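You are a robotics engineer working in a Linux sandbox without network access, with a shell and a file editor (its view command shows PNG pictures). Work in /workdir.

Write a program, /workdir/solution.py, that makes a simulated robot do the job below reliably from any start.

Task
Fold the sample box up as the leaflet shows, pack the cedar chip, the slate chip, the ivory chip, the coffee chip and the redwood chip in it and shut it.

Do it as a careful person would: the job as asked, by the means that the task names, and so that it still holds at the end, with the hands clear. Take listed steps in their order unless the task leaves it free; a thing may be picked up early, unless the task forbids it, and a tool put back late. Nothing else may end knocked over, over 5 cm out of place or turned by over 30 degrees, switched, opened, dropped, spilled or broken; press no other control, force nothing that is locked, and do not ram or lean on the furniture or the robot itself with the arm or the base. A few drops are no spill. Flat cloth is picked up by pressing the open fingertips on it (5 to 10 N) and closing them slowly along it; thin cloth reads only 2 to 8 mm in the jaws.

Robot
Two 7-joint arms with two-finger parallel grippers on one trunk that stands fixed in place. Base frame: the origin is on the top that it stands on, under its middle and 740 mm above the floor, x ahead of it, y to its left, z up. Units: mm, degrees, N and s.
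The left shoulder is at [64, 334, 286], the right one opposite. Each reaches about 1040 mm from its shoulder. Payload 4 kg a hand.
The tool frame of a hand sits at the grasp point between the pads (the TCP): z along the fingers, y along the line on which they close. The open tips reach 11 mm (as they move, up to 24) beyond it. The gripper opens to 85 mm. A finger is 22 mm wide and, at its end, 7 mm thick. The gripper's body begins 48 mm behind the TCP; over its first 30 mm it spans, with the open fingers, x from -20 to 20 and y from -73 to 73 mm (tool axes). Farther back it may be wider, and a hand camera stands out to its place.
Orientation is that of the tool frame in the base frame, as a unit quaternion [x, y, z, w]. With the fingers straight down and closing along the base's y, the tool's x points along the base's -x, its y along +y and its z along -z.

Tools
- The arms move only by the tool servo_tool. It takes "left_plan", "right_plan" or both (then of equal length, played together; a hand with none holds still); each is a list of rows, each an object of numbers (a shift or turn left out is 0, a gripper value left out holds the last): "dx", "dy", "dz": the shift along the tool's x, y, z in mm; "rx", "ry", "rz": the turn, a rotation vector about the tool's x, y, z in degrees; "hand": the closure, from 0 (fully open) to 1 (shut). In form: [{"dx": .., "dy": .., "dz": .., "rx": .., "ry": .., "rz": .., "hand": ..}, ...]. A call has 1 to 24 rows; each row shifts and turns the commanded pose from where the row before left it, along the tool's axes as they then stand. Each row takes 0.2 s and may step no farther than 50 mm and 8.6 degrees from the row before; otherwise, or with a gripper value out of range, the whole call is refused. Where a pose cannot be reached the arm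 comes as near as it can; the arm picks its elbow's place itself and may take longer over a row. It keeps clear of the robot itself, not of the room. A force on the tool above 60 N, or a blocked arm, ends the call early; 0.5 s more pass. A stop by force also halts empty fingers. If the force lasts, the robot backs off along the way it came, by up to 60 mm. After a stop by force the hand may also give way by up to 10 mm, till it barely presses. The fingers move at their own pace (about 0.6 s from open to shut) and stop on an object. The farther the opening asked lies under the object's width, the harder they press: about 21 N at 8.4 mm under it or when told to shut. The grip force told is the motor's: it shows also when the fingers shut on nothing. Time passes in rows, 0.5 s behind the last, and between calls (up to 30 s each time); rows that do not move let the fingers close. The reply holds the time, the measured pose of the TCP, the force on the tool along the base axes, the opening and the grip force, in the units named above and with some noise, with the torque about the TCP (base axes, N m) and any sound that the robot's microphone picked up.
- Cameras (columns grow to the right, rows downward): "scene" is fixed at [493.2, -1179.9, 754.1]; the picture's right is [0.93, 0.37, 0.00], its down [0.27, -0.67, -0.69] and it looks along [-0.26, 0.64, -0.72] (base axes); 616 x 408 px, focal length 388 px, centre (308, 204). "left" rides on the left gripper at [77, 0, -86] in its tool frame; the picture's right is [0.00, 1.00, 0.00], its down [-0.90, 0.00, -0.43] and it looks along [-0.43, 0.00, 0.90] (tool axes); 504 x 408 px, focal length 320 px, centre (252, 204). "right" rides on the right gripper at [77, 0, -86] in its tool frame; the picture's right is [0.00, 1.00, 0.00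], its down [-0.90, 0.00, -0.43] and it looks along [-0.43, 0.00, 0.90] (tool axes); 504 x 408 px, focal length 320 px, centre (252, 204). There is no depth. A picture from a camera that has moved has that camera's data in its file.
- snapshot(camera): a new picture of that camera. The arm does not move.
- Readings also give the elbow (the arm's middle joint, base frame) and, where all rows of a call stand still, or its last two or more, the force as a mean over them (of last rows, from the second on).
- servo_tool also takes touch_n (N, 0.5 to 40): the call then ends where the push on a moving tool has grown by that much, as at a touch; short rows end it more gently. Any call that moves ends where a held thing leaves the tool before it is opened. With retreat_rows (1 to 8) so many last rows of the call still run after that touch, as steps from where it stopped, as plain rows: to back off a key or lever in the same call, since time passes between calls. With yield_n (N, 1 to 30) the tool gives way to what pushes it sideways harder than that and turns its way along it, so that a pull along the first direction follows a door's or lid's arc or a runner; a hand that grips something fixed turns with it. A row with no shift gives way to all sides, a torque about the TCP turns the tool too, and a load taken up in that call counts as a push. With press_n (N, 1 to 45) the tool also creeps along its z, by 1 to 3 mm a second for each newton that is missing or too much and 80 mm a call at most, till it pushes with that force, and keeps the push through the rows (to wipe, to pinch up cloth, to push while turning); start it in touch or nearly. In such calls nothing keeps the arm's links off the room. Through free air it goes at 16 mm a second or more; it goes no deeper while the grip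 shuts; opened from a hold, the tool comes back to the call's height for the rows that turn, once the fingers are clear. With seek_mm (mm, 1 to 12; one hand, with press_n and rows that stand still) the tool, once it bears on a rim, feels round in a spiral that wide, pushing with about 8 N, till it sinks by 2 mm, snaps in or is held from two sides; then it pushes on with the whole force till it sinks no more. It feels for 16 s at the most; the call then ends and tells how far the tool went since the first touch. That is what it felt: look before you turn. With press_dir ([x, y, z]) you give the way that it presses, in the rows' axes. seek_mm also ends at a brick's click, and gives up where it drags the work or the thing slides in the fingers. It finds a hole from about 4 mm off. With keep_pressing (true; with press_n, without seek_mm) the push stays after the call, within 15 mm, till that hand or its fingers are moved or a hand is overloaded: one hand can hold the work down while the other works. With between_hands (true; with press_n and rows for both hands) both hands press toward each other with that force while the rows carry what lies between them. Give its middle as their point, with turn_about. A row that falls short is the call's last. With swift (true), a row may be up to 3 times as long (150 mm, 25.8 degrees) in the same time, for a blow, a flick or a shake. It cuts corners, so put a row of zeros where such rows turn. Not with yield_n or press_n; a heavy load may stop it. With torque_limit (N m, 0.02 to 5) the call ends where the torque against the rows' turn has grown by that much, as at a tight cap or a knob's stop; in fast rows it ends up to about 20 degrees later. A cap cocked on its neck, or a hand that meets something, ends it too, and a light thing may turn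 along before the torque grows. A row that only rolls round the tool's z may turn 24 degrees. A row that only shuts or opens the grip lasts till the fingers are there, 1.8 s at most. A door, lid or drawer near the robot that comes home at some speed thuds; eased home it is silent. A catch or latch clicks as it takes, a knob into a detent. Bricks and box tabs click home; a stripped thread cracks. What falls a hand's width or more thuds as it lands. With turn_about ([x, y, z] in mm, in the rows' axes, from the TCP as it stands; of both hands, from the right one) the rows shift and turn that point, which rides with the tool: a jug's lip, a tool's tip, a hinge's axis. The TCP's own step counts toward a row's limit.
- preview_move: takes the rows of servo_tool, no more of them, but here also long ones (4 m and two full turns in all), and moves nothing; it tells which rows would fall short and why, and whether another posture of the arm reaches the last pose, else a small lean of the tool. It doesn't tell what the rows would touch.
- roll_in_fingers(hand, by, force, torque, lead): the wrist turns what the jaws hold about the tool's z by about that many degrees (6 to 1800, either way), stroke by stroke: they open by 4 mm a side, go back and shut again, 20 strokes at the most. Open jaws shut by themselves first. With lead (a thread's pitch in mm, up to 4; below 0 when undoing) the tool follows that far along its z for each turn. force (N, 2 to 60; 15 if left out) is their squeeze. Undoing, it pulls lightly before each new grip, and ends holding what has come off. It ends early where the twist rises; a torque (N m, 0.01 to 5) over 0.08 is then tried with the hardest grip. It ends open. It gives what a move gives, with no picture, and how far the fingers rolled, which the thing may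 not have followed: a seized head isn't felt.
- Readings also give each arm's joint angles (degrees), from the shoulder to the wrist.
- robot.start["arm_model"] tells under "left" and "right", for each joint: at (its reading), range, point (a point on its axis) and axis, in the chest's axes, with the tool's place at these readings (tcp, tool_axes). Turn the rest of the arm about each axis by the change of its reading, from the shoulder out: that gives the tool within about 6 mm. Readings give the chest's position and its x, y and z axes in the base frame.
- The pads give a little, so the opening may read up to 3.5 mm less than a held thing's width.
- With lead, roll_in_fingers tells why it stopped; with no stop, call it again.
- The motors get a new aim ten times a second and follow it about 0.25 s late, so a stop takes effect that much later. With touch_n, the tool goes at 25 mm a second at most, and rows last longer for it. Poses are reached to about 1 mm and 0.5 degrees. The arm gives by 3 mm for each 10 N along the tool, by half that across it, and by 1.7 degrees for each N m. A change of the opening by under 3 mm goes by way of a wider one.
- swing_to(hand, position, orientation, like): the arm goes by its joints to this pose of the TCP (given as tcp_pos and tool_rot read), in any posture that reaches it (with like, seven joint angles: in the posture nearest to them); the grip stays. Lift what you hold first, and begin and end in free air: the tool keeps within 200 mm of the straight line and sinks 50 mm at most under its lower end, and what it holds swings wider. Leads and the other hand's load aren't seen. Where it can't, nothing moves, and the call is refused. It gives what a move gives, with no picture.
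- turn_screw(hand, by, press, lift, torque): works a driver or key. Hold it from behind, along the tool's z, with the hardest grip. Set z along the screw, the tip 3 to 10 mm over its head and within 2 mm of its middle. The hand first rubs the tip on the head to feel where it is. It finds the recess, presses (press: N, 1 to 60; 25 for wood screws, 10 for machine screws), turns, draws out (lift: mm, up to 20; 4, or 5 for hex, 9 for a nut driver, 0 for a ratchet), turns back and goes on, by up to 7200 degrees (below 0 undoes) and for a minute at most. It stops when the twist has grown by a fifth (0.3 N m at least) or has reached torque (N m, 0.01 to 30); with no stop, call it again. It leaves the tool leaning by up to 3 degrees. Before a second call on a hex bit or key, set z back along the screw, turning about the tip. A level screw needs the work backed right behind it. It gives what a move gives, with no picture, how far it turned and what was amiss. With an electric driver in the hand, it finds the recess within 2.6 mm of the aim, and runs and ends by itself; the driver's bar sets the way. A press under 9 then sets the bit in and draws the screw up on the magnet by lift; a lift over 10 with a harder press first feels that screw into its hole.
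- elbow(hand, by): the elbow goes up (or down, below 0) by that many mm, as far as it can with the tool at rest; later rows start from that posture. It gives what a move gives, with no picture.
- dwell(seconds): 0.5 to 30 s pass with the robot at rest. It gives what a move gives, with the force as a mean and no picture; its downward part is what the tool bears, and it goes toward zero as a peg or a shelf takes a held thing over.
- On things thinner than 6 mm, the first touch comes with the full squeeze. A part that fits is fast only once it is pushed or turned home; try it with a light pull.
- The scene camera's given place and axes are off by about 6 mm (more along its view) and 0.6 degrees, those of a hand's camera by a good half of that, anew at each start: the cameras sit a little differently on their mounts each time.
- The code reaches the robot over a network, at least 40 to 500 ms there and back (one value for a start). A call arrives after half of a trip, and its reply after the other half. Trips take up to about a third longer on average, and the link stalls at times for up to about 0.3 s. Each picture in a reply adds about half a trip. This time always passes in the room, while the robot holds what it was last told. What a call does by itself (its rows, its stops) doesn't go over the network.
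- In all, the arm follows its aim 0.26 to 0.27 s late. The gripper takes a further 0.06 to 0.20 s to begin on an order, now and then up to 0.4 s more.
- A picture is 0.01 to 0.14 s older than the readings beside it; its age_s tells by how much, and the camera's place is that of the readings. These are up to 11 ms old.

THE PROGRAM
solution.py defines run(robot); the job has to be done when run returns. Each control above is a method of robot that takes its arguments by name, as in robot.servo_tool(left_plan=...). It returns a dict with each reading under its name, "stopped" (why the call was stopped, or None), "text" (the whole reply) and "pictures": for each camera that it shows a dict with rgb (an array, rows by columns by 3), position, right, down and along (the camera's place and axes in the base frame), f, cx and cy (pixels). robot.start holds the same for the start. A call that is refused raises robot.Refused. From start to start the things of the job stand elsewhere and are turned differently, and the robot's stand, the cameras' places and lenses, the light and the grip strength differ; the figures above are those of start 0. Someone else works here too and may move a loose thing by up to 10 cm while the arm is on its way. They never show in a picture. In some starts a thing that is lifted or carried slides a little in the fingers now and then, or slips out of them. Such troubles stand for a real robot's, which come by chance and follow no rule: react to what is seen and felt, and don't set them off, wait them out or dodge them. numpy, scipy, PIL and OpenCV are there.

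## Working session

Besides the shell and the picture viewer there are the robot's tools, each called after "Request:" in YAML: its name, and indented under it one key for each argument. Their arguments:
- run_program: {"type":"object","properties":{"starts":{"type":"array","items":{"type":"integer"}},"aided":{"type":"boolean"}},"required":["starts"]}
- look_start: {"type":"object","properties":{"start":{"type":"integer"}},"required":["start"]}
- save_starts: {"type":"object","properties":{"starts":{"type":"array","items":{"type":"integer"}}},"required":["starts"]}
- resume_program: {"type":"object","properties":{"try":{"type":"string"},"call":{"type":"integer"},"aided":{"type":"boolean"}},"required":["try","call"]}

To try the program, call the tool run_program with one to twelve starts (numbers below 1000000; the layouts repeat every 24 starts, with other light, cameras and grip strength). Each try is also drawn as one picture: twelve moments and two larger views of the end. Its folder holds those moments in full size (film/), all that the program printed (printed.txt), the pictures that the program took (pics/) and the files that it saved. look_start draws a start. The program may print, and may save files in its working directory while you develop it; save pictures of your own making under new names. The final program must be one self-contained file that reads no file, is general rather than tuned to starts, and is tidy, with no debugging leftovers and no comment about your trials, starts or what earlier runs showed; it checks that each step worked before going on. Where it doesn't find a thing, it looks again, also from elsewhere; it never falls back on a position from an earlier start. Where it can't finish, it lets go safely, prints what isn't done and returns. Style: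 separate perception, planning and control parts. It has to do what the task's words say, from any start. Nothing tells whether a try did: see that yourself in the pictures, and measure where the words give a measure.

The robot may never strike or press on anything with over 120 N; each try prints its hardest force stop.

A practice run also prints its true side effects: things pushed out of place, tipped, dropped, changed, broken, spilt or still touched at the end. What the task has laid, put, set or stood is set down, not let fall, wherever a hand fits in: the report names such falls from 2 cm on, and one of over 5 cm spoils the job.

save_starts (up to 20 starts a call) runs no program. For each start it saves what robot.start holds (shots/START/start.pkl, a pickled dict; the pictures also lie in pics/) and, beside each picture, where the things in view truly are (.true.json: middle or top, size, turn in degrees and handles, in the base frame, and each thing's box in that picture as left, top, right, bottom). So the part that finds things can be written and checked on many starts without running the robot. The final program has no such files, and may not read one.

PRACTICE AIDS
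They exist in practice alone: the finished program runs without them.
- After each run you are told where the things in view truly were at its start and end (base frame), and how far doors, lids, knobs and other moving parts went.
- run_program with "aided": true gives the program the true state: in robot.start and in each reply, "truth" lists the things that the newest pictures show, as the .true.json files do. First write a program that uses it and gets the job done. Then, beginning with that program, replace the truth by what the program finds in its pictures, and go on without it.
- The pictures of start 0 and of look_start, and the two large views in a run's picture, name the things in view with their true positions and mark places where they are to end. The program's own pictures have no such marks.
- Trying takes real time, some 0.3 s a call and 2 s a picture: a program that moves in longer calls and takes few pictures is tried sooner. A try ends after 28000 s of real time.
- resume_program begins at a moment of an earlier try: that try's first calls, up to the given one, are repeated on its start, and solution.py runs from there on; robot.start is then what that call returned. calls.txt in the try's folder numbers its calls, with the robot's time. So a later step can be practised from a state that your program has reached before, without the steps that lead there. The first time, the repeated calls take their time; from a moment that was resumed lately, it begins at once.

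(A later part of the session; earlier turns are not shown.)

```bash
cd /workdir && cat src/a_geom.py
```

```text
"""Folds the sample box, packs the five chips and shuts the lid.

Parts: geometry (the blank's net), perception, planning, control, and the job itself.
Lengths are in mm, angles in degrees, forces in N.
"""
import contextlib
import itertools
import re

import cv2
import numpy as np
from scipy import ndimage, sparse
from scipy.sparse.csgraph import dijkstra
from scipy.spatial import ConvexHull, KDTree
from scipy.spatial.transform import Rotation

# ======================================================================================
# Geometry
# ======================================================================================

UP = np.array([0.0, 0.0, 1.0])
FLIPS = (1, -1)


class Trouble(Exception):
    """A step could not be planned or did not work."""


def unit(v):
    v = np.asarray(v, float)
    return v / np.maximum(np.linalg.norm(v, axis=-1, keepdims=True), 1e-9)


def dot(a, b):
    return np.sum(a * b, axis=-1)


def turn(axis, degrees):
    x, y, z = unit(axis)
    cross = np.array([[0, -z, y], [z, 0, -x], [-y, x, 0]])
    return np.eye(3) + sind(degrees) * cross + (1 - cosd(degrees)) * cross @ cross


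def cosd(degrees):
    return np.cos(np.radians(degrees))


def sind(degrees):
    return np.sin(np.radians(degrees))


def wrap(degrees, period=360.0):
    return (degrees + period / 2) % period - period / 2


def heading(degrees):
    return np.array([cosd(degrees), sind(degrees), 0.0])


def bearing(v):
    return np.degrees(np.arctan2(v[..., 1], v[..., 0]))


def tool_frame(along, closing):
    """Orientation of a hand whose fingers point `along` and close along `closing`."""
    z = unit(along)
    y = unit(closing - z * (closing @ z))
    return np.column_stack([np.cross(y, z), y, z])


def tip_reach(width):
    """How far the fingertips stand out beyond the TCP at this opening."""
    return np.sqrt(57.5 ** 2 - (width / 2 - 5.7) ** 2) - 33.0


def level(points, height=0.0):
    return np.concatenate([points, np.full((*points.shape[:-1], 1), height)], -1)


def lattice(low, high, step):
    return np.stack(np.meshgrid(*[np.arange(a, b + step / 2, step) for a, b in zip(low, high)], indexing="ij"), -1)


def rim(outline, step, margin=3.0):
    """Points along a polygon's sides, with their outward normals."""
    outline = np.asarray(outline, float)
    ahead = np.roll(outline, -1, 0)
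    winding = np.sign(np.sum(outline[:, 0] * ahead[:, 1] - outline[:, 1] * ahead[:, 0]))
    points, normals = [], []
    for a, b in zip(outline, ahead):
        length = np.linalg.norm(b - a) - 2 * margin
        count = int(round(length / step))
        along = unit(b - a)
        points += [a + along * (margin + length * (k + 0.5) / count) for k in range(count)]
        normals += [winding * np.array([along[1], -along[0]])] * max(count, 0)
    return np.array(points).reshape(-1, 2), np.array(normals).reshape(-1, 2)


CARD = 3.0
WALL = 48.0
CHIP = np.array([45.0, 70.0, 19.0])
SIDE_X, EAR_Y, END_Y, LID_Y, FLAP_Y, WING_X = 111.5, 83.3, 86.5, 134.4, 297.7, 107.0


def _net():
    """The flat blank: panel -> (parent, point on its crease, direction away from it, outline).

    The origin is the middle of the base, X runs to the right side and Y towards the lid.
    """
    def strip(half, y0, y1):
        return [(-half, y0), (half, y0), (half, y1), (-half, y1)]

    inner = [(109.5, -141.5), (106.5, -186.5), (80, -186.5), (78, -189.3), (48.5, -189.3), (46.5, -186.5)]
    net = {
        "base": (None, (0, 0), (0, 1), strip(SIDE_X, -END_Y, END_Y)),
        "front wall": ("base", (0, -END_Y), (0, -1), strip(SIDE_X, -END_Y, -134.6)),
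        "wall top": ("front wall", (0, -134.6), (0, -1), strip(110.0, -134.6, -141.5)),
        "inner wall": ("wall top", (0, -141.5), (0, -1), inner + [(-x, y) for x, y in inner[::-1]]),
        "back wall": ("base", (0, END_Y), (0, 1), strip(SIDE_X, END_Y, LID_Y)),
        "lid": ("back wall", (0, LID_Y), (0, 1), strip(WING_X, LID_Y, FLAP_Y)),
        "lid flap": ("lid", (0, FLAP_Y), (0, 1), [(-102, FLAP_Y), (102, FLAP_Y), (90, 336), (-90, 336)]),
    }
    for word, s in (("right", 1), ("left", -1)):
        def mirrored(points):
            return [(s * x, y) for x, y in points]

        side = word + " side"
        net[side] = ("base", (s * SIDE_X, 0), (s, 0),
                     mirrored([(SIDE_X, -EAR_Y), (159.5, -EAR_Y), (159.5, EAR_Y), (SIDE_X, EAR_Y)]))
        net[word + " front ear"] = (side, (s * 136, -EAR_Y), (0, -1), mirrored(
            [(114.5, -EAR_Y), (114.5, -142), (147.5, -142), (157.5, -123.5), (157.5, -EAR_Y)]))
        net[word + " back ear"] = (side, (s * 136, EAR_Y), (0, 1), mirrored(
            [(114.5, EAR_Y), (114.5, 137.5), (147.5, 137.5), (157.5, 118.5), (157.5, EAR_Y)]))
        net[word + " lid wing"] = ("lid", (s * WING_X, 225), (s, 0), mirrored(
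            [(WING_X, 140), (117, 146), (126, 152), (137, 167), (146.8, 185), (146.5, 275), (WING_X, 290)]))
    return {name: (parent, np.array([*at, CARD / 2]), np.array([*out, 0.0]), np.array(outline, float))
            for name, (parent, at, out, outline) in net.items()}


NET = _net()
HULLS = {panel: ConvexHull(NET[panel][3]).equations for panel in NET}
SIDES = ("left side", "right side")


def covers(panel, flat, margin=0.0):
    return (flat @ HULLS[panel][:, :2].T + HULLS[panel][:, 2] < margin).all(-1)


def on_blank(flat, margin=0.0):
    return np.any([covers(panel, flat, margin) for panel in NET], 0)


def family(panel):
    """The panel and all that hang on it."""
    return [panel] + [member for child in NET if NET[child][0] == panel for member in family(child)]


def limb(panel):
    """All the panels of the chain on the base that this one belongs to."""
    return family(panel) if NET[panel][0] == "base" else limb(NET[panel][0])


def side_sign(panel):
    return np.sign(NET[panel][1][0])


class Box:
    """Where the blank lies, how far each crease is folded, and whether it is tipped onto an end wall."""

    def __init__(self, origin, yaw, angles=None, rests_on="base"):
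        self.origin = np.array([origin[0], origin[1], 0.0])
        self.yaw, self.rests_on = float(yaw), rests_on
        self.angles = dict.fromkeys(NET, 0.0) | (angles or {})
        self.axes = turn(UP, self.yaw)
        self._placed = {None: self._hinged(self.axes, self.origin, rests_on, -self.angles[rests_on])}

    @staticmethod
    def _hinged(rot, shift, panel, angle):
        _, at, (x, y, _), _ = NET[panel]
        own = turn((y, -x, 0), angle)
        return rot @ own, shift + rot @ (at - own @ at)

    def folded(self, angles, rests_on=None):
        return Box(self.origin, self.yaw, self.angles | angles, rests_on or self.rests_on)

    def moved(self, x, y, yaw):
        return Box((x, y), yaw, self.angles, self.rests_on)

    def placement(self, panel=None):
        """Rotation and shift that take the panel from the flat net to the base frame."""
        if panel not in self._placed:
            self._placed[panel] = self._hinged(*self.placement(NET[panel][0]), panel, self.angles[panel])
        return self._placed[panel]

    def point(self, p, panel=None):
        rot, shift = self.placement(panel)
        return np.asarray(p, float) @ rot.T + shift

    def local(self, p):
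        return (np.asarray(p, float) - self.origin) @ self.axes

    def crease(self, panel):
        """A point on the panel's crease, its unfolded direction and the side it folds to."""
        parent, at, out, _ = NET[panel]
        rot = self.placement(parent)[0]
        return self.point(at, parent), rot @ out, rot @ UP

    def plates(self, panels=NET):
        """The panels as blocks (middle, axes, half sizes)."""
        spans = {panel: (NET[panel][3].min(0), NET[panel][3].max(0)) for panel in panels}
        return [(self.point([*(low + high) / 2, CARD / 2], panel), self.placement(panel)[0],
                 np.array([*(high - low) / 2, CARD / 2])) for panel, (low, high) in spans.items()]

    def edge_points(self):
        """Points along all the panels' edges."""
        return np.concatenate([self.point(level(np.concatenate([flat, rim(flat, 35.0)[0]]), CARD / 2), panel)
                               for panel, (_, _, _, flat) in NET.items()])

    def balance_point(self):
        middles, _, halves = (np.array(part) for part in zip(*self.plates()))
        return np.average(middles, 0, halves.prod(1))


class Chip:
    """A chip lying flat: its middle and the direction of its short side."""

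    def __init__(self, centre, yaw):
        self.centre, self.yaw = np.asarray(centre, float), float(yaw)
        self.axes = turn(UP, self.yaw)
        self.block = self.centre, self.axes, CHIP / 2
```

```bash
cd /workdir && cat src/e_job.py
```

```text
# ======================================================================================
# The job
# ======================================================================================

CHIP_COUNT, CLEAR_CHIP, SQUEEZE = 5, 0.65, 25.0
GOOD_ENOUGH, BEARABLE = 22.0, 50.0


class Moved(Trouble):
    """A thing is not where the plan had it."""


class Worker:
    """Keeps track of the box, the chips and the room, and brings the hands and the box where a step needs them."""

    def __init__(self, robot):
        self.planner = Planner(robot.start)
        self.hands = Hands(robot, self.planner)
        self.mounts = {camera: np.zeros(6) for camera in MOUNT_PLAY}
        self.box = self.leaflet = self.table_colours = None

    # ---- looking ---------------------------------------------------------------------

    def view(self, camera, picture=None):
        picture = picture or self.hands.picture(camera)
        parts = [part for hand, arm in self.planner.arms.items()
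                 for part in (self.hands.body(hand), arm.column())]
        return View(camera, picture, tuple(map(np.concatenate, zip(*parts))), self.mounts)

    def view_of(self, target, way, distance, hands=HANDS):
        """A hand camera's picture of the target, taken about along `way`; None if no hand gets there."""
        choices = [(cost + 0.02 * np.linalg.norm(pose[0] - self.hands.aim[hand][0]), hand, pose) for hand in hands
                   for cost, pose in self.planner.lookouts(hand, target, way, distance, OPEN, self.plates())[:3]]
        for _, hand, pose in sorted(choices, key=lambda choice: choice[0]):
            try:
                self.travel(hand, pose)
                return self.view(hand)
            except Trouble as trouble:
                print("Looking from elsewhere:", trouble)
        return None

    def survey(self):
        """Finds the blank, the room and the chips, and how the cameras sit on their mounts."""
        views = [self.view(camera, picture) for camera, picture in self.hands.robot.start["pictures"].items()]
        views.sort(key=lambda view: view.camera != "scene")
        self.box = self.search_blank(views)
        colour = table_colour(views[:1], self.box)
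        self.leaflet, _ = find_leaflet(views[:1], [colour], self.box.origin)
        table = find_table(views[:1], [colour], self.box, self.leaflet, self.planner.feet)
        self.planner.room = Room(self.planner.feet, self.leaflet, table)

        views = []
        for hand in HANDS:
            for spot, azimuth in (((0, -40, 0), 0), ((0, 170, 0), 120), ((0, 40, 0), 240)):
                views.append(self.view_of(self.box.point(spot), 0.4 * heading(azimuth) - UP, 430, [hand]))
        for spot in self.planner.survey_spots(self.box):
            views.append(self.view_of(spot, -UP, 470))
        views = [view for view in views if view] + [self.view("scene")]
        self.surveyed(views)

    def surveyed(self, views):
        planner = self.planner
        self.box = fit_box(self.box, views, cameras=tuple(MOUNT_PLAY))
        self.table_colours = {camera: table_colour([view for view in views if view.camera == camera], self.box) for camera in MOUNT_PLAY}
        colours = [self.table_colours[view.camera] for view in views]
        table = find_table(views, colours, self.box, self.leaflet, planner.feet)
        planner.room = Room(planner.feet, self.leaflet, table)
        views = self.count_chips(views, CHIP_COUNT)
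        colours = [self.table_colours[view.camera] for view in views]
        clutter = find_clutter(views, colours, table, self.box.plates() + [chip.block for chip in planner.chips])
        planner.room = Room(planner.feet, self.leaflet, table, clutter)

    def count_chips(self, views, wanted):
        """Finds so many chips on the table, taking more pictures if need be; gives all the pictures."""
        for azimuth in (0, 180, 90, 270, None):
            near = [view for view in views if view.camera != "scene"]
            found = chips_on_table(near, [self.table_colours[view.camera] for view in near], self.planner.room.table, self.leaflet)
            self.planner.chips = [chip for clearness, chip in found[:wanted] if clearness > CLEAR_CHIP]
            if len(self.planner.chips) == wanted or azimuth is None:
                return views
            middle = np.mean([chip.centre for chip in self.planner.chips] or [self.box.origin], 0)
            more = [self.view_of(middle + 110 * heading(azimuth + side), 0.3 * heading(azimuth - side) - UP, 400) for side in (-45, 45)]
            views = views + [view for view in more if view]

    def search_blank(self, views):
        box, share = find_blank(views[:1])
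        if share < 0.8:
            box, share = find_blank(views)
        return box

    def locate(self, views, creases=()):
        self.box = fit_box(self.box, views, creases)

    def glance(self, *cameras, creases=()):
        self.locate([self.view(camera) for camera in cameras], creases)

    def inspect(self, *creases):
        """Takes a good look at the box, and at how far the named creases stand."""
        target, way = self.box.point([0, 20, 0]), -UP
        if creases:
            target = np.mean([middle for middle, _, _ in self.box.plates(creases)], 0)
            way = 0.4 * unit((self.box.origin - target) * [1, 1, 0]) - UP
        self.locate([view for view in (self.view_of(target, way, 340), self.view("scene")) if view], creases)

    def expect(self, angles):
        self.box = self.box.folded(angles)

    # ---- getting there ---------------------------------------------------------------

    def plates(self):
        return self.box.plates() if self.box else []

    def travel(self, hand, goal, load=0.0):
        """Takes a hand through free air to a pose, with the other hand out of its way."""
        def route(body):
            return self.planner.route(hand, self.hands.aim[hand], goal, self.plates(), body, load)

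        self.hands.settle(hand)
        path = None
        if body_gap(*self.planner.body(hand, [goal]), self.hands.body(other(hand))) > 10:
            with contextlib.suppress(Trouble):
                path = route(self.hands.body(other(hand)))
        if not path:
            self.make_way(other(hand), route(None))
            path = route(self.hands.body(other(hand)))
        self.hands.cruise(hand, path, load > 0)

    def make_way(self, hand, poses, plates=()):
        """Moves an idle hand off if it is near the other one's poses, or near the plates."""
        planner, spheres = self.planner, self.hands.body(hand)
        poses = poses[::len(poses) // 20 + 1] + poses[-1:]
        if body_gap(*spheres, planner.body(other(hand), poses)) >= 40 and block_gap(*spheres, plates) >= 25:
            return
        self.hands.settle(hand)
        now, busy = self.hands.aim[hand], planner.body(other(hand), poses + [self.hands.aim[other(hand)]])
        for goal in planner.waiting_poses(hand, now, [*self.plates(), *plates], busy)[:12:3]:
            try:
                path = planner.route(hand, now, goal, self.plates(), self.hands.body(other(hand)))
            except Trouble:
                continue
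            return self.hands.cruise(hand, path)
        raise Trouble(f"the {hand} hand cannot get out of the way")

    def stand_by(self, shares, poses=(), plates=()):
        """Brings the hands to where their shares begin, and makes sure that the box is still where it was."""
        planned = self.box
        if len(shares) == 1:
            self.make_way(other(shares[0].hand), [*shares[0].poses(planned), *poses], plates=plates)
        for share in shares[::-1]:
            self.travel(share.hand, share.poses(planned)[0])
        for share in shares[1:]:
            if np.linalg.norm(self.hands.aim[share.hand][0] - share.poses(planned)[0][0]) > 10:
                self.travel(share.hand, share.poses(planned)[0])
        self.glance("scene", shares[0].hand)
        if np.linalg.norm(self.box.origin - planned.origin) > 15 or abs(wrap(self.box.yaw - planned.yaw)) > 5:
            raise Moved("the box has moved")

    def arrange(self, steps):
        """Slides the box till one of the steps can be done, and brings the hands there; gives its key and shares."""
        for _ in range(8 if steps else 0):
            try:
                options = {key: self.planner.assign(step, self.box) for key, step in steps.items()}
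                key = min(options, key=lambda key: options[key][0])
                cost, shares = options[key]
                if cost > GOOD_ENOUGH and self.improve(steps.values(), cost):
                    continue
                if not shares:
                    raise Trouble("there is no place on the table for this step")
                self.stand_by(shares, plates=placed_blocks(self.box, steps[key].plates))
                return key, shares
            except Moved as moved:
                print("Planning anew:", moved)
        raise Trouble("the box could not be brought into place")

    def improve(self, steps, cost):
        """Slides the box to a place where a step costs clearly less, or sets a chip aside that is in the way of that."""
        shape = self.box.moved(0, 0, 0)
        standing = [side for side in SIDES if self.box.angles[side] > 60]
        parts = [gripping(shape, side) for side in standing] or [dragging(shape)]
        moves = Moves(self.planner, self.box, parts, bool(standing))
        cost, place = moves.best_place(steps, cost - 5)
        if cost > BEARABLE and self.planner.chips and self.box.angles["lid flap"] < 70:
            with self.planner.only([]):
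                free = Moves(self.planner, self.box, parts, bool(standing))
                better = free.best_place(steps, cost - 20)[1]
                if better is not None:
                    way = [stop for _, stops in free.legs(better) for stop in stops] + [free.places[better]]
            if better is not None:
                self.set_aside(np.concatenate([self.box.moved(*stop).edge_points() for stop in way]))
                return True
        for grip, places in moves.legs(place) if place is not None else ():
            self.slide(grip, places)
        return place is not None

    def set_aside(self, busy):
        """Takes the chips that lie near the `busy` points, or else the nearest one, to free places on the table."""
        planner, near = self.planner, KDTree(busy)
        chips = sorted(planner.chips, key=lambda chip: near.query(chip.centre)[0])
        for chip in chips[:max(sum(near.query(chip.centre)[0] < 55 for chip in chips), 1)]:
            hand, grip, there, turned = planner.store(chip, self.plates(), busy)
            self.carry(hand, chip, grip, chip_path(there, grip, turned))
            planner.chips.append(there)

    def carry(self, hand, chip, grip, poses):
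        """Takes a chip from the table to where the poses lead, or else back to where it lay."""
        ways = self.planner.picks(hand, chip, self.plates())
        if grip not in ways:
            raise Moved("the chip cannot be taken that way any more")
        path = chip_path(chip, grip, ways[grip][1])
        self.make_way(other(hand), path + poses)
        self.travel(hand, path[0])
        path = chip_path(self.confirm(hand, chip), grip, ways[grip][1])
        self.pick(hand, path, CHIP[int(grip[2])])
        self.planner.chips.remove(chip)
        try:
            self.hands.go(hand, [opened(pose, SQUEEZE) for pose in path[-2::-1]], 25, holding=True)
            self.put(hand, poses)
        except Trouble:
            if self.hands.holds(hand):
                self.put(hand, path)
                self.planner.chips.append(chip)
            raise

    def pick(self, hand, path, span):
        hands = self.hands
        hands.go(hand, [lifted(path[-1], 35)])
        if hands.go(hand, path[-1:], 10, touch_n=8.0):
            raise Moved("a finger came down on something beside the chip")
        hands.go(hand, [opened(path[-1], SQUEEZE)] * 5)
        if abs(hands.width(hand) - span + 1.5) > 4:
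            raise Moved("the fingers did not get the chip")

    def confirm(self, hand, chip):
        seen, clearness = fit_chip([self.view(hand)], chip)
        if clearness < CLEAR_CHIP:
            raise Moved("the chip is not where it was")
        return seen

    def put(self, hand, poses):
        """Carries the chip over its place, lowers it till it touches, and lets go."""
        over, near, down = (opened(pose, SQUEEZE) for pose in poses)
        self.travel(hand, over, 50.0)
        self.hands.go(hand, [near], 20, holding=True)
        self.hands.go(hand, [lifted(down, -3)], 4, holding=True, touch_n=3.0)
        down = opened(self.hands.aim[hand], poses[-1][2])
        self.hands.arrive(hand, [down] * 4 + [lifted(down, 25), poses[0]], 25)

    def slide(self, grip, places):
        hand, hands = grip.hand, self.hands
        states = [self.box.moved(*place) for place in places]
        poses = [grip.poses(state)[-1] for state in states]
        self.stand_by([grip], poses, [plate for state in states[::3] for plate in state.plates()])
        over, closing = grip.path(self.box)
        if grip.part.panel:
            self.take_side(hand, over + closing)
            hands.go(hand, poses[1:] + poses[-1:], 22, holding=True)
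            self.box = states[-1]
            self.leave_side(grip, grip.part.panel)
        else:
            hands.go(hand, over + closing)
            hands.press(hand, 10, 6)
            hands.go(hand, [shifted(hands.aim[hand], place.origin - states[0].origin) for place in states[1:]], 10)
            hands.lift(hand, 120)
            self.box = states[-1]
        self.glance("scene", hand)

    def take_side(self, hand, poses):
        self.hands.go(hand, poses + poses[-1:] * 2, 18)
        if not 1 < self.hands.width(hand) < 7:
            raise Trouble("the fingers missed the side")

    def leave_side(self, share, side):
        self.expect({side: 89})
        over, closing, *_ = share.path(self.box)
        self.hands.arrive(share.hand, closing[-1:] * 4 + closing[:1] * 3 + over, 22)

    def back_off(self):
        """Lets go of whatever the fingers hold and draws both hands clear."""
        for hand in HANDS:
            self.hands.resync(hand)
            pose = self.hands.aim[hand]
            if pose[0][2] < 200:
                pose = opened(pose, min(self.hands.width(hand) + 16, OPEN) if self.hands.width(hand) > 1 else 0.0)
                away = shifted(pose, -45 * pose[1][:, 2])
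                try:
                    self.hands.arrive(hand, [pose] * 3 + [away, lifted(away, max(150 - away[0][2], 20))], 15)
                except Trouble as trouble:
                    print("While backing off:", trouble)


class Job(Worker):
    """The leaflet's steps, the packing and the shutting, each checked and repeated if need be."""

    def do(self):
        self.survey()
        self.crease(SIDES, raising_side, self.raise_side, 72)
        self.crease(("left front ear", "right front ear"), turning_ear, self.turn_ear, 74)
        self.crease(("front wall",), tilting, self.tilt, 14)
        self.crease(SIDES, squaring, self.square, None)
        self.crease(("inner wall",), lambda shape, _: rolling(shape), self.roll, 60)
        self.crease(("wall top",), lambda shape, _: clinching(shape), self.clinch, None)
        self.crease(("left back ear", "right back ear"), turning_ear, self.turn_ear, 74)
        self.crease(("back wall",), tilting, self.tilt, 15)
        self.crease(("left lid wing", "right lid wing", "lid flap"), crimping, self.crimp, 36)
        self.crease(("lid flap",), lambda shape, _: flattening(shape), self.flatten, 86)
        self.pack()
        self.crease(("lid",), lambda shape, _: creasing_lid(shape), self.crease_lid, 8)
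        self.crease(("lid",), lambda shape, _: tucking(shape), self.tuck, 38)
        self.crease(("lid",), lambda shape, _: pressing(shape), self.press_lid, 86)

    def crease(self, panels, plan, action, least):
        """Works on the panels till each is folded by at least so much, or, without `least`, till each was worked on."""
        waiting, failures = [panel for panel in panels if least is None or self.box.angles[panel] < least], 0
        while waiting:
            steps = {panel: plan(self.box.moved(0, 0, 0), panel) for panel in waiting}
            for part in (part for step in steps.values() for part in step.parts):
                part.costs = part.costs + 5 * failures * self.planner.rng.normal(size=len(part.costs))
            panel = waiting[0]
            try:
                panel, shares = self.arrange(steps)
                action(panel, *shares)
                if least is not None and self.box.angles[panel] < least:
                    raise Trouble(f"it stands at {self.box.angles[panel]:.0f} degrees")
                waiting.remove(panel)
            except Trouble as trouble:
                failures += 1
                if failures > 3 + 2 * len(panels):
                    raise Trouble(f"the {panel} is not folded: {trouble}")
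                print(f"Trying the {panel} again:", trouble)
                self.back_off()
                self.inspect(*limb(panel))

    def hold(self, holder, worker, force):
        over, down = holder.path(self.box)
        self.hands.go(holder.hand, over + down, 20)
        self.hands.press(holder.hand, force, keep_pressing=True)
        self.glance(worker.hand, holder.hand)

    def raise_side(self, side, worker, holder):
        hand, hands = worker.hand, self.hands
        self.hold(holder, worker, 24)
        if self.box.angles[side] < 12:
            over, beside, *_ = worker.path(self.box)
            hands.arrive(hand, over + beside, 20)
            self.lift_edge(hand, side, stylus(self.box, side, *worker.variant, True))
            self.expect({side: 20})
            self.glance(hand, holder.hand, creases=[side])
            if self.box.angles[side] < 12:
                raise Trouble("the finger slipped off the edge")
        over, _, folding, away = worker.path(self.box)
        hands.arrive(hand, over + folding[:1], 20)
        hands.go(hand, folding, 6)
        hands.dwell(10)
        hands.arrive(hand, away, 15)
        hands.lift(holder.hand)
        self.expect({side: 86} | dict.fromkeys(family(side)[1:], -18))
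        self.inspect(*family(side))

    def lift_edge(self, hand, side, pose, push=16.0):
        """Feels for the table, pushes against the card's edge till the pads bite, and lifts it."""
        hands, outward, height = self.hands, self.box.crease(side)[1], -2.0
        for _ in range(4):
            hands.go(hand, [pose(WALL + 5, height)], 4)
            if hands.force(hand)[2] > 4:
                break
            height -= 3
        else:
            raise Trouble("the finger found no table beside the edge")
        depth = 0.4 * push
        for _ in range(7):
            height += np.clip((hands.force(hand)[2] - 6) / 2.6, -2, 2)
            hands.go(hand, [pose(WALL - depth, height)], 4)
            missing = push - hands.force(hand) @ outward + 0.4 * max(hands.force(hand)[2], 0)
            if missing < 1:
                break
            depth += min(1.2 * missing, 6)
        height = min(height + max(hands.force(hand)[2], 0) / 2.6, 0)
        hands.go(hand, [pose(WALL * cosd(a) - depth - min(a / 8, 2), WALL * sind(a) + height) for a in (0, 15, 30, 45)], 3)
        hands.arrive(hand, [pose(WALL + 10, 24), pose(WALL + 10, 70)], 12)

    def turn_ear(self, ear, worker, holder):
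        self.hold(holder, worker, 18)
        over, folding, away = worker.path(self.box)
        self.hands.go(worker.hand, over + folding, 15)
        self.hands.dwell(8)
        self.hands.arrive(worker.hand, away, 20)
        self.hands.lift(holder.hand)
        self.expect({ear: 88})
        self.inspect(ear)

    def tilt(self, wall, worker):
        over, closing, rocking = worker.path(self.box)
        self.take_side(worker.hand, over + closing)
        self.hands.go(worker.hand, rocking, 8, holding=True)
        self.hands.dwell(6)
        self.hands.go(worker.hand, rocking[::-1] + closing[-1:], 8, holding=True)
        self.leave_side(worker, SIDES[int(worker.variant[0] > 0)])
        self.expect({wall: 27})
        self.inspect(wall)

    def square(self, side, worker):
        self.take_side(worker.hand, worker.poses(self.box))
        self.leave_side(worker, side)

    def roll(self, _, worker, holder):
        self.hold(holder, worker, 24)
        over, raising, rolling_in, rocking, away = worker.path(self.box)
        self.hands.go(worker.hand, over + raising, 9)
        for first in range(0, len(rolling_in), 3):
            self.hands.go(worker.hand, rolling_in[first:first + 3], 10)
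            if self.hands.force(worker.hand)[2] > 25:
                raise Trouble("the inner wall does not go down")
        double = self.rock_shut(worker.hand, rocking)
        self.hands.arrive(worker.hand, away, 20)
        self.hands.lift(holder.hand)
        if not double:
            raise Trouble("the inner wall does not come up to the front wall")
        self.expect({"front wall": 90, "wall top": 80, "inner wall": 100})
        self.glance("scene", worker.hand)

    def rock_shut(self, hand, rocking):
        """Rocks the squeezing fingers, which lets the tabs creep along the base, till the wall is double."""
        for _ in range(4):
            if self.hands.width(hand) > 11:
                self.hands.go(hand, rocking)
        return 5 < self.hands.width(hand) < 13

    def clinch(self, _, worker):
        over, squeezing, rocking, opening, onto = worker.path(self.box)
        self.hands.go(worker.hand, over + squeezing, 15)
        self.hands.dwell(2)
        if not self.rock_shut(worker.hand, rocking):
            raise Trouble("the front wall is not double")
        self.hands.go(worker.hand, opening + onto, 15)
        self.hands.press(worker.hand, 15, 12)
        self.hands.lift(worker.hand)
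        self.expect({"front wall": 90, "wall top": 85, "inner wall": 95})
        self.glance("scene", worker.hand)

    def crimp(self, panel, worker):
        over, closing, folding, away = worker.path(self.box)
        self.hands.go(worker.hand, over + closing, 12)
        if not 1 < self.hands.width(worker.hand) < 14:
            raise Trouble("the fingers missed the edge")
        self.hands.go(worker.hand, folding, 15)
        self.hands.dwell(5)
        self.hands.arrive(worker.hand, away, 15)
        self.expect({panel: 55})
        self.inspect(panel)

    def flatten(self, flap, worker, holder):
        self.box = self.box.folded({}, "back wall")
        try:
            self.hold(holder, worker, 18)
            over, folding, away = worker.path(self.box)
            self.hands.go(worker.hand, over + folding, 8)
            self.hands.dwell(10)
            self.hands.arrive(worker.hand, away, 15)
            self.hands.resync(holder.hand)
            self.hands.arrive(holder.hand, holder.poses(self.box)[::-1], 12)
        finally:
            self.box = self.box.folded({}, "base")
        self.expect({flap: 96})
        self.inspect(flap)

    def pack(self):
        planner, slots = self.planner, list(SLOTS)
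        while slots and planner.chips:
            shape = self.box.moved(0, 0, 0)
            picks = {(chip, hand): planner.picks(hand, chip, []) for chip in planner.chips for hand in HANDS}
            steps = {key: packing(shape, slots[0], *key, ways) for key, ways in picks.items() if ways}
            direct = [cost for key, step in steps.items() for cost in step.parts[0].costs[:1]]
            if not direct:
                self.set_aside(self.box.edge_points())
                continue
            (chip, hand), (share,) = self.arrange(steps)
            self.carry(hand, chip, tuple(share.variant[:3]), share.poses(self.box))
            slots.pop(0)

    def crease_lid(self, lid, worker, stop):
        before, there = stop.path(self.box)
        self.hands.go(stop.hand, before + there, 15)
        over, folding, away = worker.path(self.box)
        self.hands.go(worker.hand, over + folding, 12)
        self.hands.dwell(10)
        self.hands.arrive(worker.hand, away, 15)
        self.hands.arrive(stop.hand, there[:1] + before)
        self.expect({"back wall": 52, lid: 19})
        self.inspect("back wall", lid)

    def tuck(self, lid, *shares):
        self.glance(*HANDS)
        over, rising, down, away = zip(*(share.path(self.box) for share in shares))
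        for stretch, step in ((over, 20), (rising, 15), (down, 10), (away, 12)):
            self.hands.move({share.hand: poses for share, poses in zip(shares, stretch)}, step)
        self.expect({"back wall": 89, lid: 68, "left lid wing": 87, "right lid wing": 87})
        self.inspect("back wall", lid)

    def press_lid(self, lid, worker):
        over, down, away = worker.path(self.box)
        self.hands.go(worker.hand, over + down, 9)
        self.hands.dwell(15)
        self.hands.arrive(worker.hand, away, 15)
        self.expect({"back wall": 90, lid: 90})
        self.inspect(lid)
```

```bash
cd /workdir && cat src/c_steps.py
```

```text
# ---- the steps of folding ------------------------------------------------------------
# Each step takes the box's shape: the box as it is folded now, lying at the origin.

SLOTS = [(0, 33, 0), (-53, -18, 0), (53, -18, 0), (-53, -18, 1), (53, -18, 1)]
CHIP_GRIPS = [(pitch, offset, lengthwise) for pitch in range(-40, 41, 10)
              for offset, lengthwise in ((-15, 0), (0, 0), (15, 0), (0, 1))]
HOVER, CHIP_GAP = 95.0, 21.0


def except_for(*panels):
    moving = {member for panel in panels for member in family(panel)}
    return [panel for panel in NET if panel not in moving]


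def stylus(box, crease, along, pitch, flip, edgewise=False):
    """Poses of a finger that bears on a panel, by how far out from its crease and how high it touches."""
    at, out, up = box.crease(crease)
    axis = np.cross(up, out)
    axis *= np.sign(axis @ (box.axes[:, 0] + box.axes[:, 1]))
    rot = turn(out, pitch) @ tool_frame(-up, flip * (axis if edgewise else out))
    thick, wide = (11, 7) if edgewise else (7, 11)
    at = at + axis * along + out * thick + up * (wide * abs(sind(pitch)) - CARD / 2)
    return lambda x, z, width=0.0: fingers(at + out * (x + width / 2) + up * z, rot, width)


def on_outside(angle, radius):
    """Where, out from the crease and up from the table, a panel's outer face lies at this radius."""
    return radius * cosd(angle) + CARD / 2 * sind(angle), radius * sind(angle) + CARD / 2 * (1 - cosd(angle))


def holding(shape, spots, states=()):
    """Shut fingers that press the base onto the table at one of the spots; on the lid, they tip the box back first."""
    def path(box, x, y, azimuth, pitch, flip):
        ahead = heading(box.yaw + azimuth)
        rot = tool_frame(ahead * sind(pitch) - UP * cosd(pitch), flip * np.cross(UP, ahead))
        raised = box.angles["back wall"] * np.array([1, 0.66, 0.33, 0.05]) if y > LID_Y else [0]
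        tips = [box.origin + box.axes @ [x, y + (y - END_Y) * (cosd(a) - 1), CARD + (y - END_Y) * sind(a)] for a in raised]
        down = [fingers(tip + UP * (3 + 11 * sind(pitch)), rot) for tip in tips]
        return [lifted(down[0], 66)], down

    variants = [(*spot, azimuth, pitch, flip) for spot in spots for pitch in (0, 12, 24, 33, 42, 50, 58)
                for azimuth in range(0, 360, 20) for flip in FLIPS[:1 + (pitch > 0)]]
    return Part(shape, path, variants, lambda x, y, azimuth, pitch, flip: 0.3 * pitch + 4 * (flip < 0),
                [(state, NET) for state in states or [shape]], lambda x, y, *_: (x, y), keys=2)


def dragging(shape):
    """One finger on the flat blank's balance point."""
    def path(box, azimuth, pitch):
        ahead = heading(box.yaw + azimuth)
        rot = tool_frame(ahead * sind(pitch) - UP * cosd(pitch), np.cross(UP, ahead))
        down = fingers(box.balance_point() * [1, 1, 0] + UP * (CARD + 3 + 11 * sind(pitch)), rot)
        return [lifted(down, 66)], [down]

    return Part(shape, path, itertools.product(range(0, 360, 30), (0, 15)), lambda azimuth, pitch: pitch, keys=2)


def side_grip(box, side, along, pitch, flip, height=22.0, width=0.0, out=0.0):
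    base, _ = box.placement()
    rot = turn(base[:, 0], pitch) @ tool_frame(-base[:, 2], flip * base[:, 0])
    return fingers(box.point([side_sign(side) * (SIDE_X + out), along, height]), rot, width)


def closing_on_side(box, side, *grip):
    """Poses over the side, round it, and shut on it."""
    lean = 32 * cosd(box.angles[side])
    around = side_grip(box, side, *grip, 38.0, lean)
    shut = side_grip(box, side, *grip)
    return [lifted(around, 100 - grip[-1])], [around, side_grip(box, side, *grip, 20.0, 0.6 * lean), shut]


def gripping(shape, side):
    """A hand that takes the box by a side."""
    return Part(shape, lambda box, *grip: closing_on_side(box, side, *grip, 22.0),
                itertools.product((-48, 0, 48), (-24, -12, 0, 12, 24), FLIPS),
                lambda along, pitch, flip: 0.3 * abs(pitch) + 0.08 * abs(along), [(shape, except_for(side))],
                keys=2, panel=side)


def squaring(shape, side):
    return Step([gripping(shape, side)])


def raising_side(shape, side):
    """The finger bites the side's edge and lifts it a little, then gets under it and folds it well over."""
    def path(box, along, pitch, flip):
        pose, start = stylus(box, side, along, pitch, flip, True), np.clip(box.angles[side], 20, 75)
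        low = max(WALL * sind(start) - 13, 1)
        under = [pose(WALL * cosd(start) + 12, low)]
        under += [pose(WALL * cosd(a) - 4, WALL * (sind(a) - sind(start)) + low) for a in np.linspace(start, 75, 6)]
        over = [pose(x - 3, z) for x, z in (on_outside(a, 38) for a in (90, 105, 120, 135, 150, 158))]
        return [pose(WALL + 10, 70)], [pose(WALL + 5, 5)], under + over, [pose(-15, 40), pose(10, 55), pose(10, 100)]

    sign = side_sign(side)
    work = Part(shape, path, itertools.product(range(-40, 61, 20), range(-15, 16, 5), FLIPS),
                lambda along, pitch, flip: 0.3 * abs(pitch) + 0.06 * pitch ** 2 + 0.1 * abs(along), [(shape, except_for(side))],
                lambda along, *_: (sign * (SIDE_X + WALL + 5), along))
    spots = itertools.product((0, -20 * sign, -40 * sign), range(-40, 61, 20))
    return Step([work, holding(shape, spots)], [shape.folded({side: 90})],
                together=lambda work, hold: 0.2 * abs(hold[0]) + 3 * abs(hold[1] - work[0]))


def turning_ear(shape, ear):
    """The finger pushes the ear's tip round, well past square."""
    side, length = NET[ear][0], np.ptp(NET[ear][3][:, 1])
    start = shape.angles[ear] - 25 if shape.angles[ear] > 20 else -55

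    def path(box, roll, lean, azimuth):
        rot = turn(heading(box.yaw + azimuth), lean) @ tool_frame(-UP, heading(box.yaw + roll))
        _, out, inward = (unit(v * [1, 1, 0]) for v in box.crease(ear))
        hinge = box.point([side_sign(side) * (SIDE_X + 20), NET[ear][1][1], CARD / 2], side) * [1, 1, 0]

        def pose(a):
            radial, ahead = out * cosd(a) + inward * sind(a), inward * cosd(a) - out * sind(a)
            radius, height = np.interp(a, [40, 90], [length - 2, length - 14]), np.interp(a, [0, 50], [16, 24])
            return fingers(hinge + radial * radius - ahead * 14 + UP * height, rot)

        return [lifted(pose(start), 70)], [pose(a) for a in np.linspace(start, 144, 10)], [pose(119), lifted(pose(104), 70)]

    leans = [(0, 0), *itertools.product((10, 20), range(0, 360, 45))]
    work = Part(shape, path, [(roll, *lean) for roll in range(0, 360, 45) for lean in leans],
                lambda roll, lean, azimuth: lean + 3 * (roll % 90 > 0), [(shape, except_for(side))], keys=6)
    return Step([work, holding(shape, itertools.product((-70, 0, 70), (-40, 0, 40)))],
                together=lambda work, hold: 0.02 * abs(hold[1]))


TILT = 66.0


def tilting(shape, wall):
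    """A hand grips a side and rocks the box onto an end wall, which creases that wall alone."""
    end = np.sign(NET[wall][1][1])

    def path(box, sign, pitch, flip):
        side, grip = SIDES[int(sign > 0)], (end * 55, pitch, flip, 10 + 11 * abs(sind(pitch)))
        rocking = [side_grip(box.folded({wall: a}, wall), side, *grip) for a in np.linspace(0, TILT, 7)[1:]]
        return *closing_on_side(box, side, *grip), rocking

    states = [shape.folded({wall: a}, wall) for a in (TILT / 3, 2 * TILT / 3, TILT)]
    work = Part(shape, path, itertools.product(FLIPS, range(-30, 31, 10), FLIPS),
                lambda sign, pitch, flip: 0.3 * abs(pitch - end * TILT / 2))
    work.plates = [plate for state in states for plate in state.plates()]
    return Step([work], states, [(x, end * y) for x in (-85, 85) for y in (END_Y, 180)])


def rocking_on_wall(box, along, pitch, flip):
    return [stylus(box, "front wall", along, pitch + change, flip)(-8, 13) for change in (-5, -10, -5, 0, 5, 10, 5, 0)]


def rolling(shape):
    """The finger raises the front wall and bends it over; the open fingers then roll the inner wall down inside."""
    def path(box, along, pitch, flip, first_pitch):
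        pose = stylus(box, "front wall", along, pitch, flip)
        start, bent = np.clip(box.angles["front wall"], 18, 70), np.clip(box.angles["wall top"] + box.angles["inner wall"], 0, 88)

        def behind(wall, bend, back=0):
            leaning = stylus(box, "front wall", along, np.interp(wall, [start, 80], [first_pitch, pitch]), flip)
            a, x, z = wall + bend, WALL * cosd(wall) + back, WALL * sind(wall)
            if a < 95:
                return leaning(x + 51 * cosd(a) + 5, max(z + 51 * sind(a) - np.interp(a, [22, 65, 90], [28, 14, 9]), 7))
            out, up = on_outside(a, np.interp(a, [90, 140], [43, 38]))
            return leaning(x + out - 3.5, z + up)

        up = [behind(start, bent, 16)] + [behind(wall, bent) for wall in (*np.linspace(start, 75, 6), 85, 92)]
        over = [behind(90, max(bend, bent)) for bend in (15, 30, 45, 60, 75, 88)]
        spread = [pose(-43, 53, width) for width in (8, 16, 24, 32, 40, 48)]
        down = [pose(-43, 45, 48), pose(-43, 37, 43), pose(-43, 28, 39), pose(-41, 20, 36), pose(-38, 14, 33)]
        shut = [pose(-5 - width, 12, width) for width in (27, 21, 15, 9)] + [pose(-10.5, 12)] * 4
        return ([lifted(up[0], 80)], up + over + spread, down + shut, rocking_on_wall(box, along, pitch, flip),
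                [pose(-25.5, 12, 30)] * 3 + [pose(-25.5, 100, 30)])

    variants = itertools.product(range(-75, 76, 25), range(-20, 21, 10), FLIPS, (-25, -12, 0, 12, 25))
    work = Part(shape, path, [v for v in variants if abs(v[1] - v[3]) < 30],
                lambda along, pitch, flip, first: 0.7 * abs(pitch) + 0.3 * abs(first) + 0.1 * abs(along),
                [(shape, except_for("front wall", "left front ear", "right front ear"))], keys=16)
    states = [shape.folded({"front wall": 90, "wall top": min(a, 90), "inner wall": max(a - 90, 0)}) for a in (30, 60, 90, 135)]
    hold = holding(shape, itertools.product(range(-75, 76, 25), (35, 68)), [shape, *states])
    return Step([work, hold], states[:1], [(-60, -END_Y), (60, -END_Y)], lambda work, hold: 0.4 * abs(hold[0] - work[0]))


def clinching(shape):
    """The fingers squeeze the rolled wall low down, then press on its top so that the tabs go home."""
    def path(box, along, pitch, flip):
        pose = stylus(box, "front wall", along, pitch, flip)
        squeeze = [pose(-10.5 - width / 2, 9, width) for width in (30, 20, 12, 0, 0, 0, 0, 0)]
        return ([pose(-25.5, 90, 30)], squeeze, rocking_on_wall(box, along, pitch, flip),
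                [pose(-25.5, 9, 30)] * 3 + [pose(-25.5, 70, 30)], [pose(-10.5, 70)] * 3 + [pose(-10.5, 55)])

    return Step([Part(shape, path, itertools.product((-30, 0, 30), (-10, 0, 10), FLIPS),
                      lambda along, pitch, flip: 0.7 * abs(pitch) + 0.15 * abs(along))], footing=[(-60, -END_Y), (60, -END_Y)])


def crimping(shape, panel):
    """The fingers take a wing or the flap by its edge, rock the lid onto the table and turn the panel over."""
    wing, depth = "wing" in panel, 23.0
    length, end = (40, 106) if wing else (38, 112)

    def path(box, skew, flip):
        start = box.angles[panel]

        def pose(a, raised=1.0, askew=0.0, width=0.0, back=0.0):
            state = box.folded({"back wall": 2 + (box.angles["back wall"] - 2) * raised, "lid": box.angles["lid"] * raised})
            at, out, up = state.crease(panel)
            at = at + state.placement("lid")[0][:, 1] * 8 * wing
            radial, normal = out * cosd(a) + up * sind(a), up * cosd(a) - out * sind(a)
            closing = up * cosd(a + askew) - out * sind(a + askew)
            rot = turn(closing, skew) @ tool_frame(-out * cosd(a + askew) - up * sind(a + askew), flip * closing)
            tip = (at + radial * (length - depth / cosd(askew) + 9 * abs(sind(skew)))
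                   + normal * CARD / 2 - closing * max(width, CARD) / 2)
            return fingers(tip - rot[:, 2] * back, rot, max(width, CARD))[0], rot, width

        askew = max((45 if wing else 35) - start, 0)
        close = [pose(start, 1, askew, 45, 2)]
        close += [pose(start + askew - m, 1, m, (depth * sind(m) / cosd(m) + CARD) * (m > 0)) for m in np.linspace(askew, 0, 5)]
        close += close[-1:] * 2
        released = pose(65)
        return ([pose(start, 1, askew, 45, 70)], close, [pose(70, 0.5), pose(90, 0), pose(end, 0)],
                [pose(90, 0), pose(70, 0.3), released] + [opened(released, 35)] * 3
                + [shifted(opened(released, 35), -70 * released[1][:, 2])])

    work = Part(shape, path, itertools.product(range(-30, 31, 15), FLIPS), lambda skew, flip: 0.4 * abs(skew), keys=14)
    return Step([work], [shape.folded({}, "back wall")], [(-70, 235), (70, 235), (0, END_Y)] if wing else [(-80, 150), (80, 150)])


def flattening(shape):
    """One hand holds the lid down on the table while the other folds the flap right over."""
    def path(box, along, pitch, flip):
        pose = stylus(box.folded({}, "back wall"), "lid flap", along, pitch, flip, True)
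        over = [pose(x - 1, z) for x, z in (on_outside(a, 30) for a in (75, 90, 105, 120, 135, 150, 163))]
        return [pose(35, 110)], [pose(35, 22)] + over, [pose(-15, 30), pose(10, 40), pose(20, 110)]

    rocked = shape.folded({}, "back wall")
    work = Part(shape, path, itertools.product((-50, 0, 50), range(-20, 21, 10), FLIPS),
                lambda along, pitch, flip: 0.7 * abs(pitch) + 0.04 * abs(along), [(rocked, except_for("lid flap"))],
                lambda along, *_: (along, 235))
    return Step([work, holding(shape, itertools.product(range(-50, 51, 25), (165, 195, 225)), [rocked])], [rocked],
                together=lambda work, hold: 0.05 * abs(hold[0] - work[0]))


def chip_pose(chip, grip, turned, height, gap=CHIP_GAP):
    """The pose with the fingertips beside a chip, open by `gap` more than it, and `height` over its underside when shut."""
    pitch, offset, lengthwise = grip
    closing, span = heading(chip.yaw + turned + 90 * lengthwise), CHIP[int(lengthwise)]
    tip = chip.centre + np.cross(UP, closing) * offset + UP * (height - CHIP[2] / 2 + 11 * abs(sind(pitch)))
    return opened(fingers(tip, turn(closing, pitch) @ tool_frame(-UP, closing), span), min(span + gap, OPEN))


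def chip_path(chip, grip, turned):
    return [chip_pose(chip, grip, turned, height) for height in (HOVER, 25, 5)]


def slot_place(box, slot):
    return Chip(box.point([*slot[:2], CARD + CHIP[2] * (slot[2] + 0.5)]), box.yaw)


def packing(shape, slot, chip, hand, picks):
    """The hand sets a chip down in a slot, in the grip with which it picked the chip up."""
    def path(box, *variant):
        over, near, down = (chip_pose(slot_place(box, slot), variant[:3], variant[3], height, 8)
                            for height in (110 - CHIP[2] * slot[2], 25, 5))
        return [over], [near, down]

    work = Part(shape, path, [(*grip, turned) for grip in picks for turned in (0, 180)],
                lambda *variant: picks[variant[:3]][0], [(shape, NET)], strict=True)
    work.errand = np.array([hand_spheres(*stack([chip_pose(chip, grip, picks[grip][1], height) for height in (14, HOVER)]))
                            for grip in map(tuple, work.variants[:, :3])])
    return Step([work], footing=list(itertools.product((-85, 85), (-60, 60))), hands=[hand])


def lid_edge_angle(box):
    edge = box.local(box.point([0, FLAP_Y, 0], "lid"))
    return np.degrees(np.arctan2(edge[2], edge[1] - END_Y))


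def creasing_lid(shape):
    """One finger raises the lid and bends it forward while the other hand stands as a stop before the box."""
    def path(box, pitch, flip, lean):
        x, y = box.axes[:, 0], box.axes[:, 1]
        rot, start = turn(x, -lean) @ turn(y, pitch) @ tool_frame(-UP, flip * y), lid_edge_angle(box)

        def pose(out, height):
            return fingers(box.point([0, END_Y + out + 7, height + 11 * abs(sind(pitch))]), rot)

        def behind(a, back=0):
            return pose(212 * cosd(a) + 5 + back, 212 * sind(a) - np.interp(a, [24, 90], [35, 25]))

        over = [pose(out, height + WALL) for out, height in (on_outside(90 + a, 140) for a in (10, 20, 30, 40))]
        return ([lifted(behind(start, 12), 80)], [behind(start, 12)] + [behind(a) for a in np.linspace(start, 90, 5)] + over,
                [over[0], behind(75), behind(55), lifted(behind(50, 12), 70)])

    def stop(box, pitch, lean, flip):
        x, y = box.axes[:, 0], box.axes[:, 1]
        there = fingers(box.point([0, -END_Y - 10.5, 18]), turn(x, lean) @ turn(y, pitch) @ tool_frame(-UP, flip * y))
        return [shifted(there, 80 * UP - 8 * y)], [shifted(there, -8 * y), there]

    states = [shape.folded({"back wall": a, "lid": b}) for a, b in ((55, 0), (90, 0), (90, 40))]
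    work = Part(shape, path, itertools.product(range(-30, 31, 10), FLIPS, (0, 10)),
                lambda pitch, flip, lean: 0.5 * abs(pitch) + 0.3 * lean)
    helper = Part(shape, stop, itertools.product(range(-50, 51, 10), (10, 20, 30), FLIPS),
                  lambda pitch, lean, flip: 0.2 * abs(pitch), [(states[-1], NET)])
    return Step([work, helper], states, list(itertools.product((-85, 85), (-70, 55))))


def tucking(shape):
    """Each hand takes a corner of the lid between its open fingers, so that the wing is held in as the lid comes down."""
    askew, width = 25, 55.0

    def path(box, sign, pitch, flip):
        y, outward = box.axes[:, 1], sign * box.axes[:, 0]

        def on(a, out=0.0, radius=128.0, off=0.0):
            normal, radial = y * cosd(a) + UP * sind(a), UP * cosd(a) - y * sind(a)
            closing = outward * cosd(askew) - normal * sind(askew)
            rot = turn(closing * sign, pitch) @ tool_frame(-UP + closing * closing[2], flip * closing)
            inner = (box.point([0, END_Y, WALL + CARD / 2]) + radial * radius
                     + normal * (CARD / 2 + 11 * abs(rot[:, 0] @ normal) + off)
                     + outward * (WING_X - 6 - width * cosd(askew) + 11 * abs(rot[:, 0] @ outward) + out))
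            return fingers(inner + closing * width / 2, rot, width)

        def behind(a, back=0):
            return shifted(on(0, 35, 163.5), y * (210 * cosd(a) + back) + UP * (210 * sind(a) - 240))

        start = min(lid_edge_angle(box), 90)
        rise = [behind(start, 16)] + [behind(a) for a in np.linspace(start, 90, 3)] + [on(14, 35), on(28, 35)]
        down = [on(28, 18)] + [on(a) for a in (28, 38, 48, 58, 68)]
        return [lifted(rise[0], 80)], rise, down, [on(68, 16), on(68, 16, off=12), lifted(on(68, 16, off=12), 90)]

    parts = [Part(shape, path, itertools.product([sign], range(-30, 31, 10), FLIPS),
                  lambda sign, pitch, flip: 0.3 * abs(pitch), keys=12) for sign in FLIPS]
    return Step(parts, [shape.folded({"back wall": 90, "lid": a}) for a in (10, 45)], list(itertools.product((-85, 85), (-70, 55))))


def pressing(shape):
    """One finger follows the lid down till it lies on the walls."""
    def path(box, roll, lean, azimuth):
        rot = turn(heading(box.yaw + azimuth), lean) @ tool_frame(-UP, heading(box.yaw + roll))
        poses = [fingers(box.point([0, y, z + 8 * sind(lean)]), rot) for y, z in ((-25, 210), (-10, 140), (-30, 90), (-35, 49))]
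        return poses[:1], poses[1:], [lifted(poses[-1], 15), lifted(poses[-1], 150)]

    leans = [(0, 0), *itertools.product((10, 20), range(0, 360, 45))]
    return Step([Part(shape, path, [(roll, *lean) for roll in range(0, 360, 90) for lean in leans],
                      lambda roll, lean, azimuth: 0.5 * lean)], footing=[(0, -60)])
```

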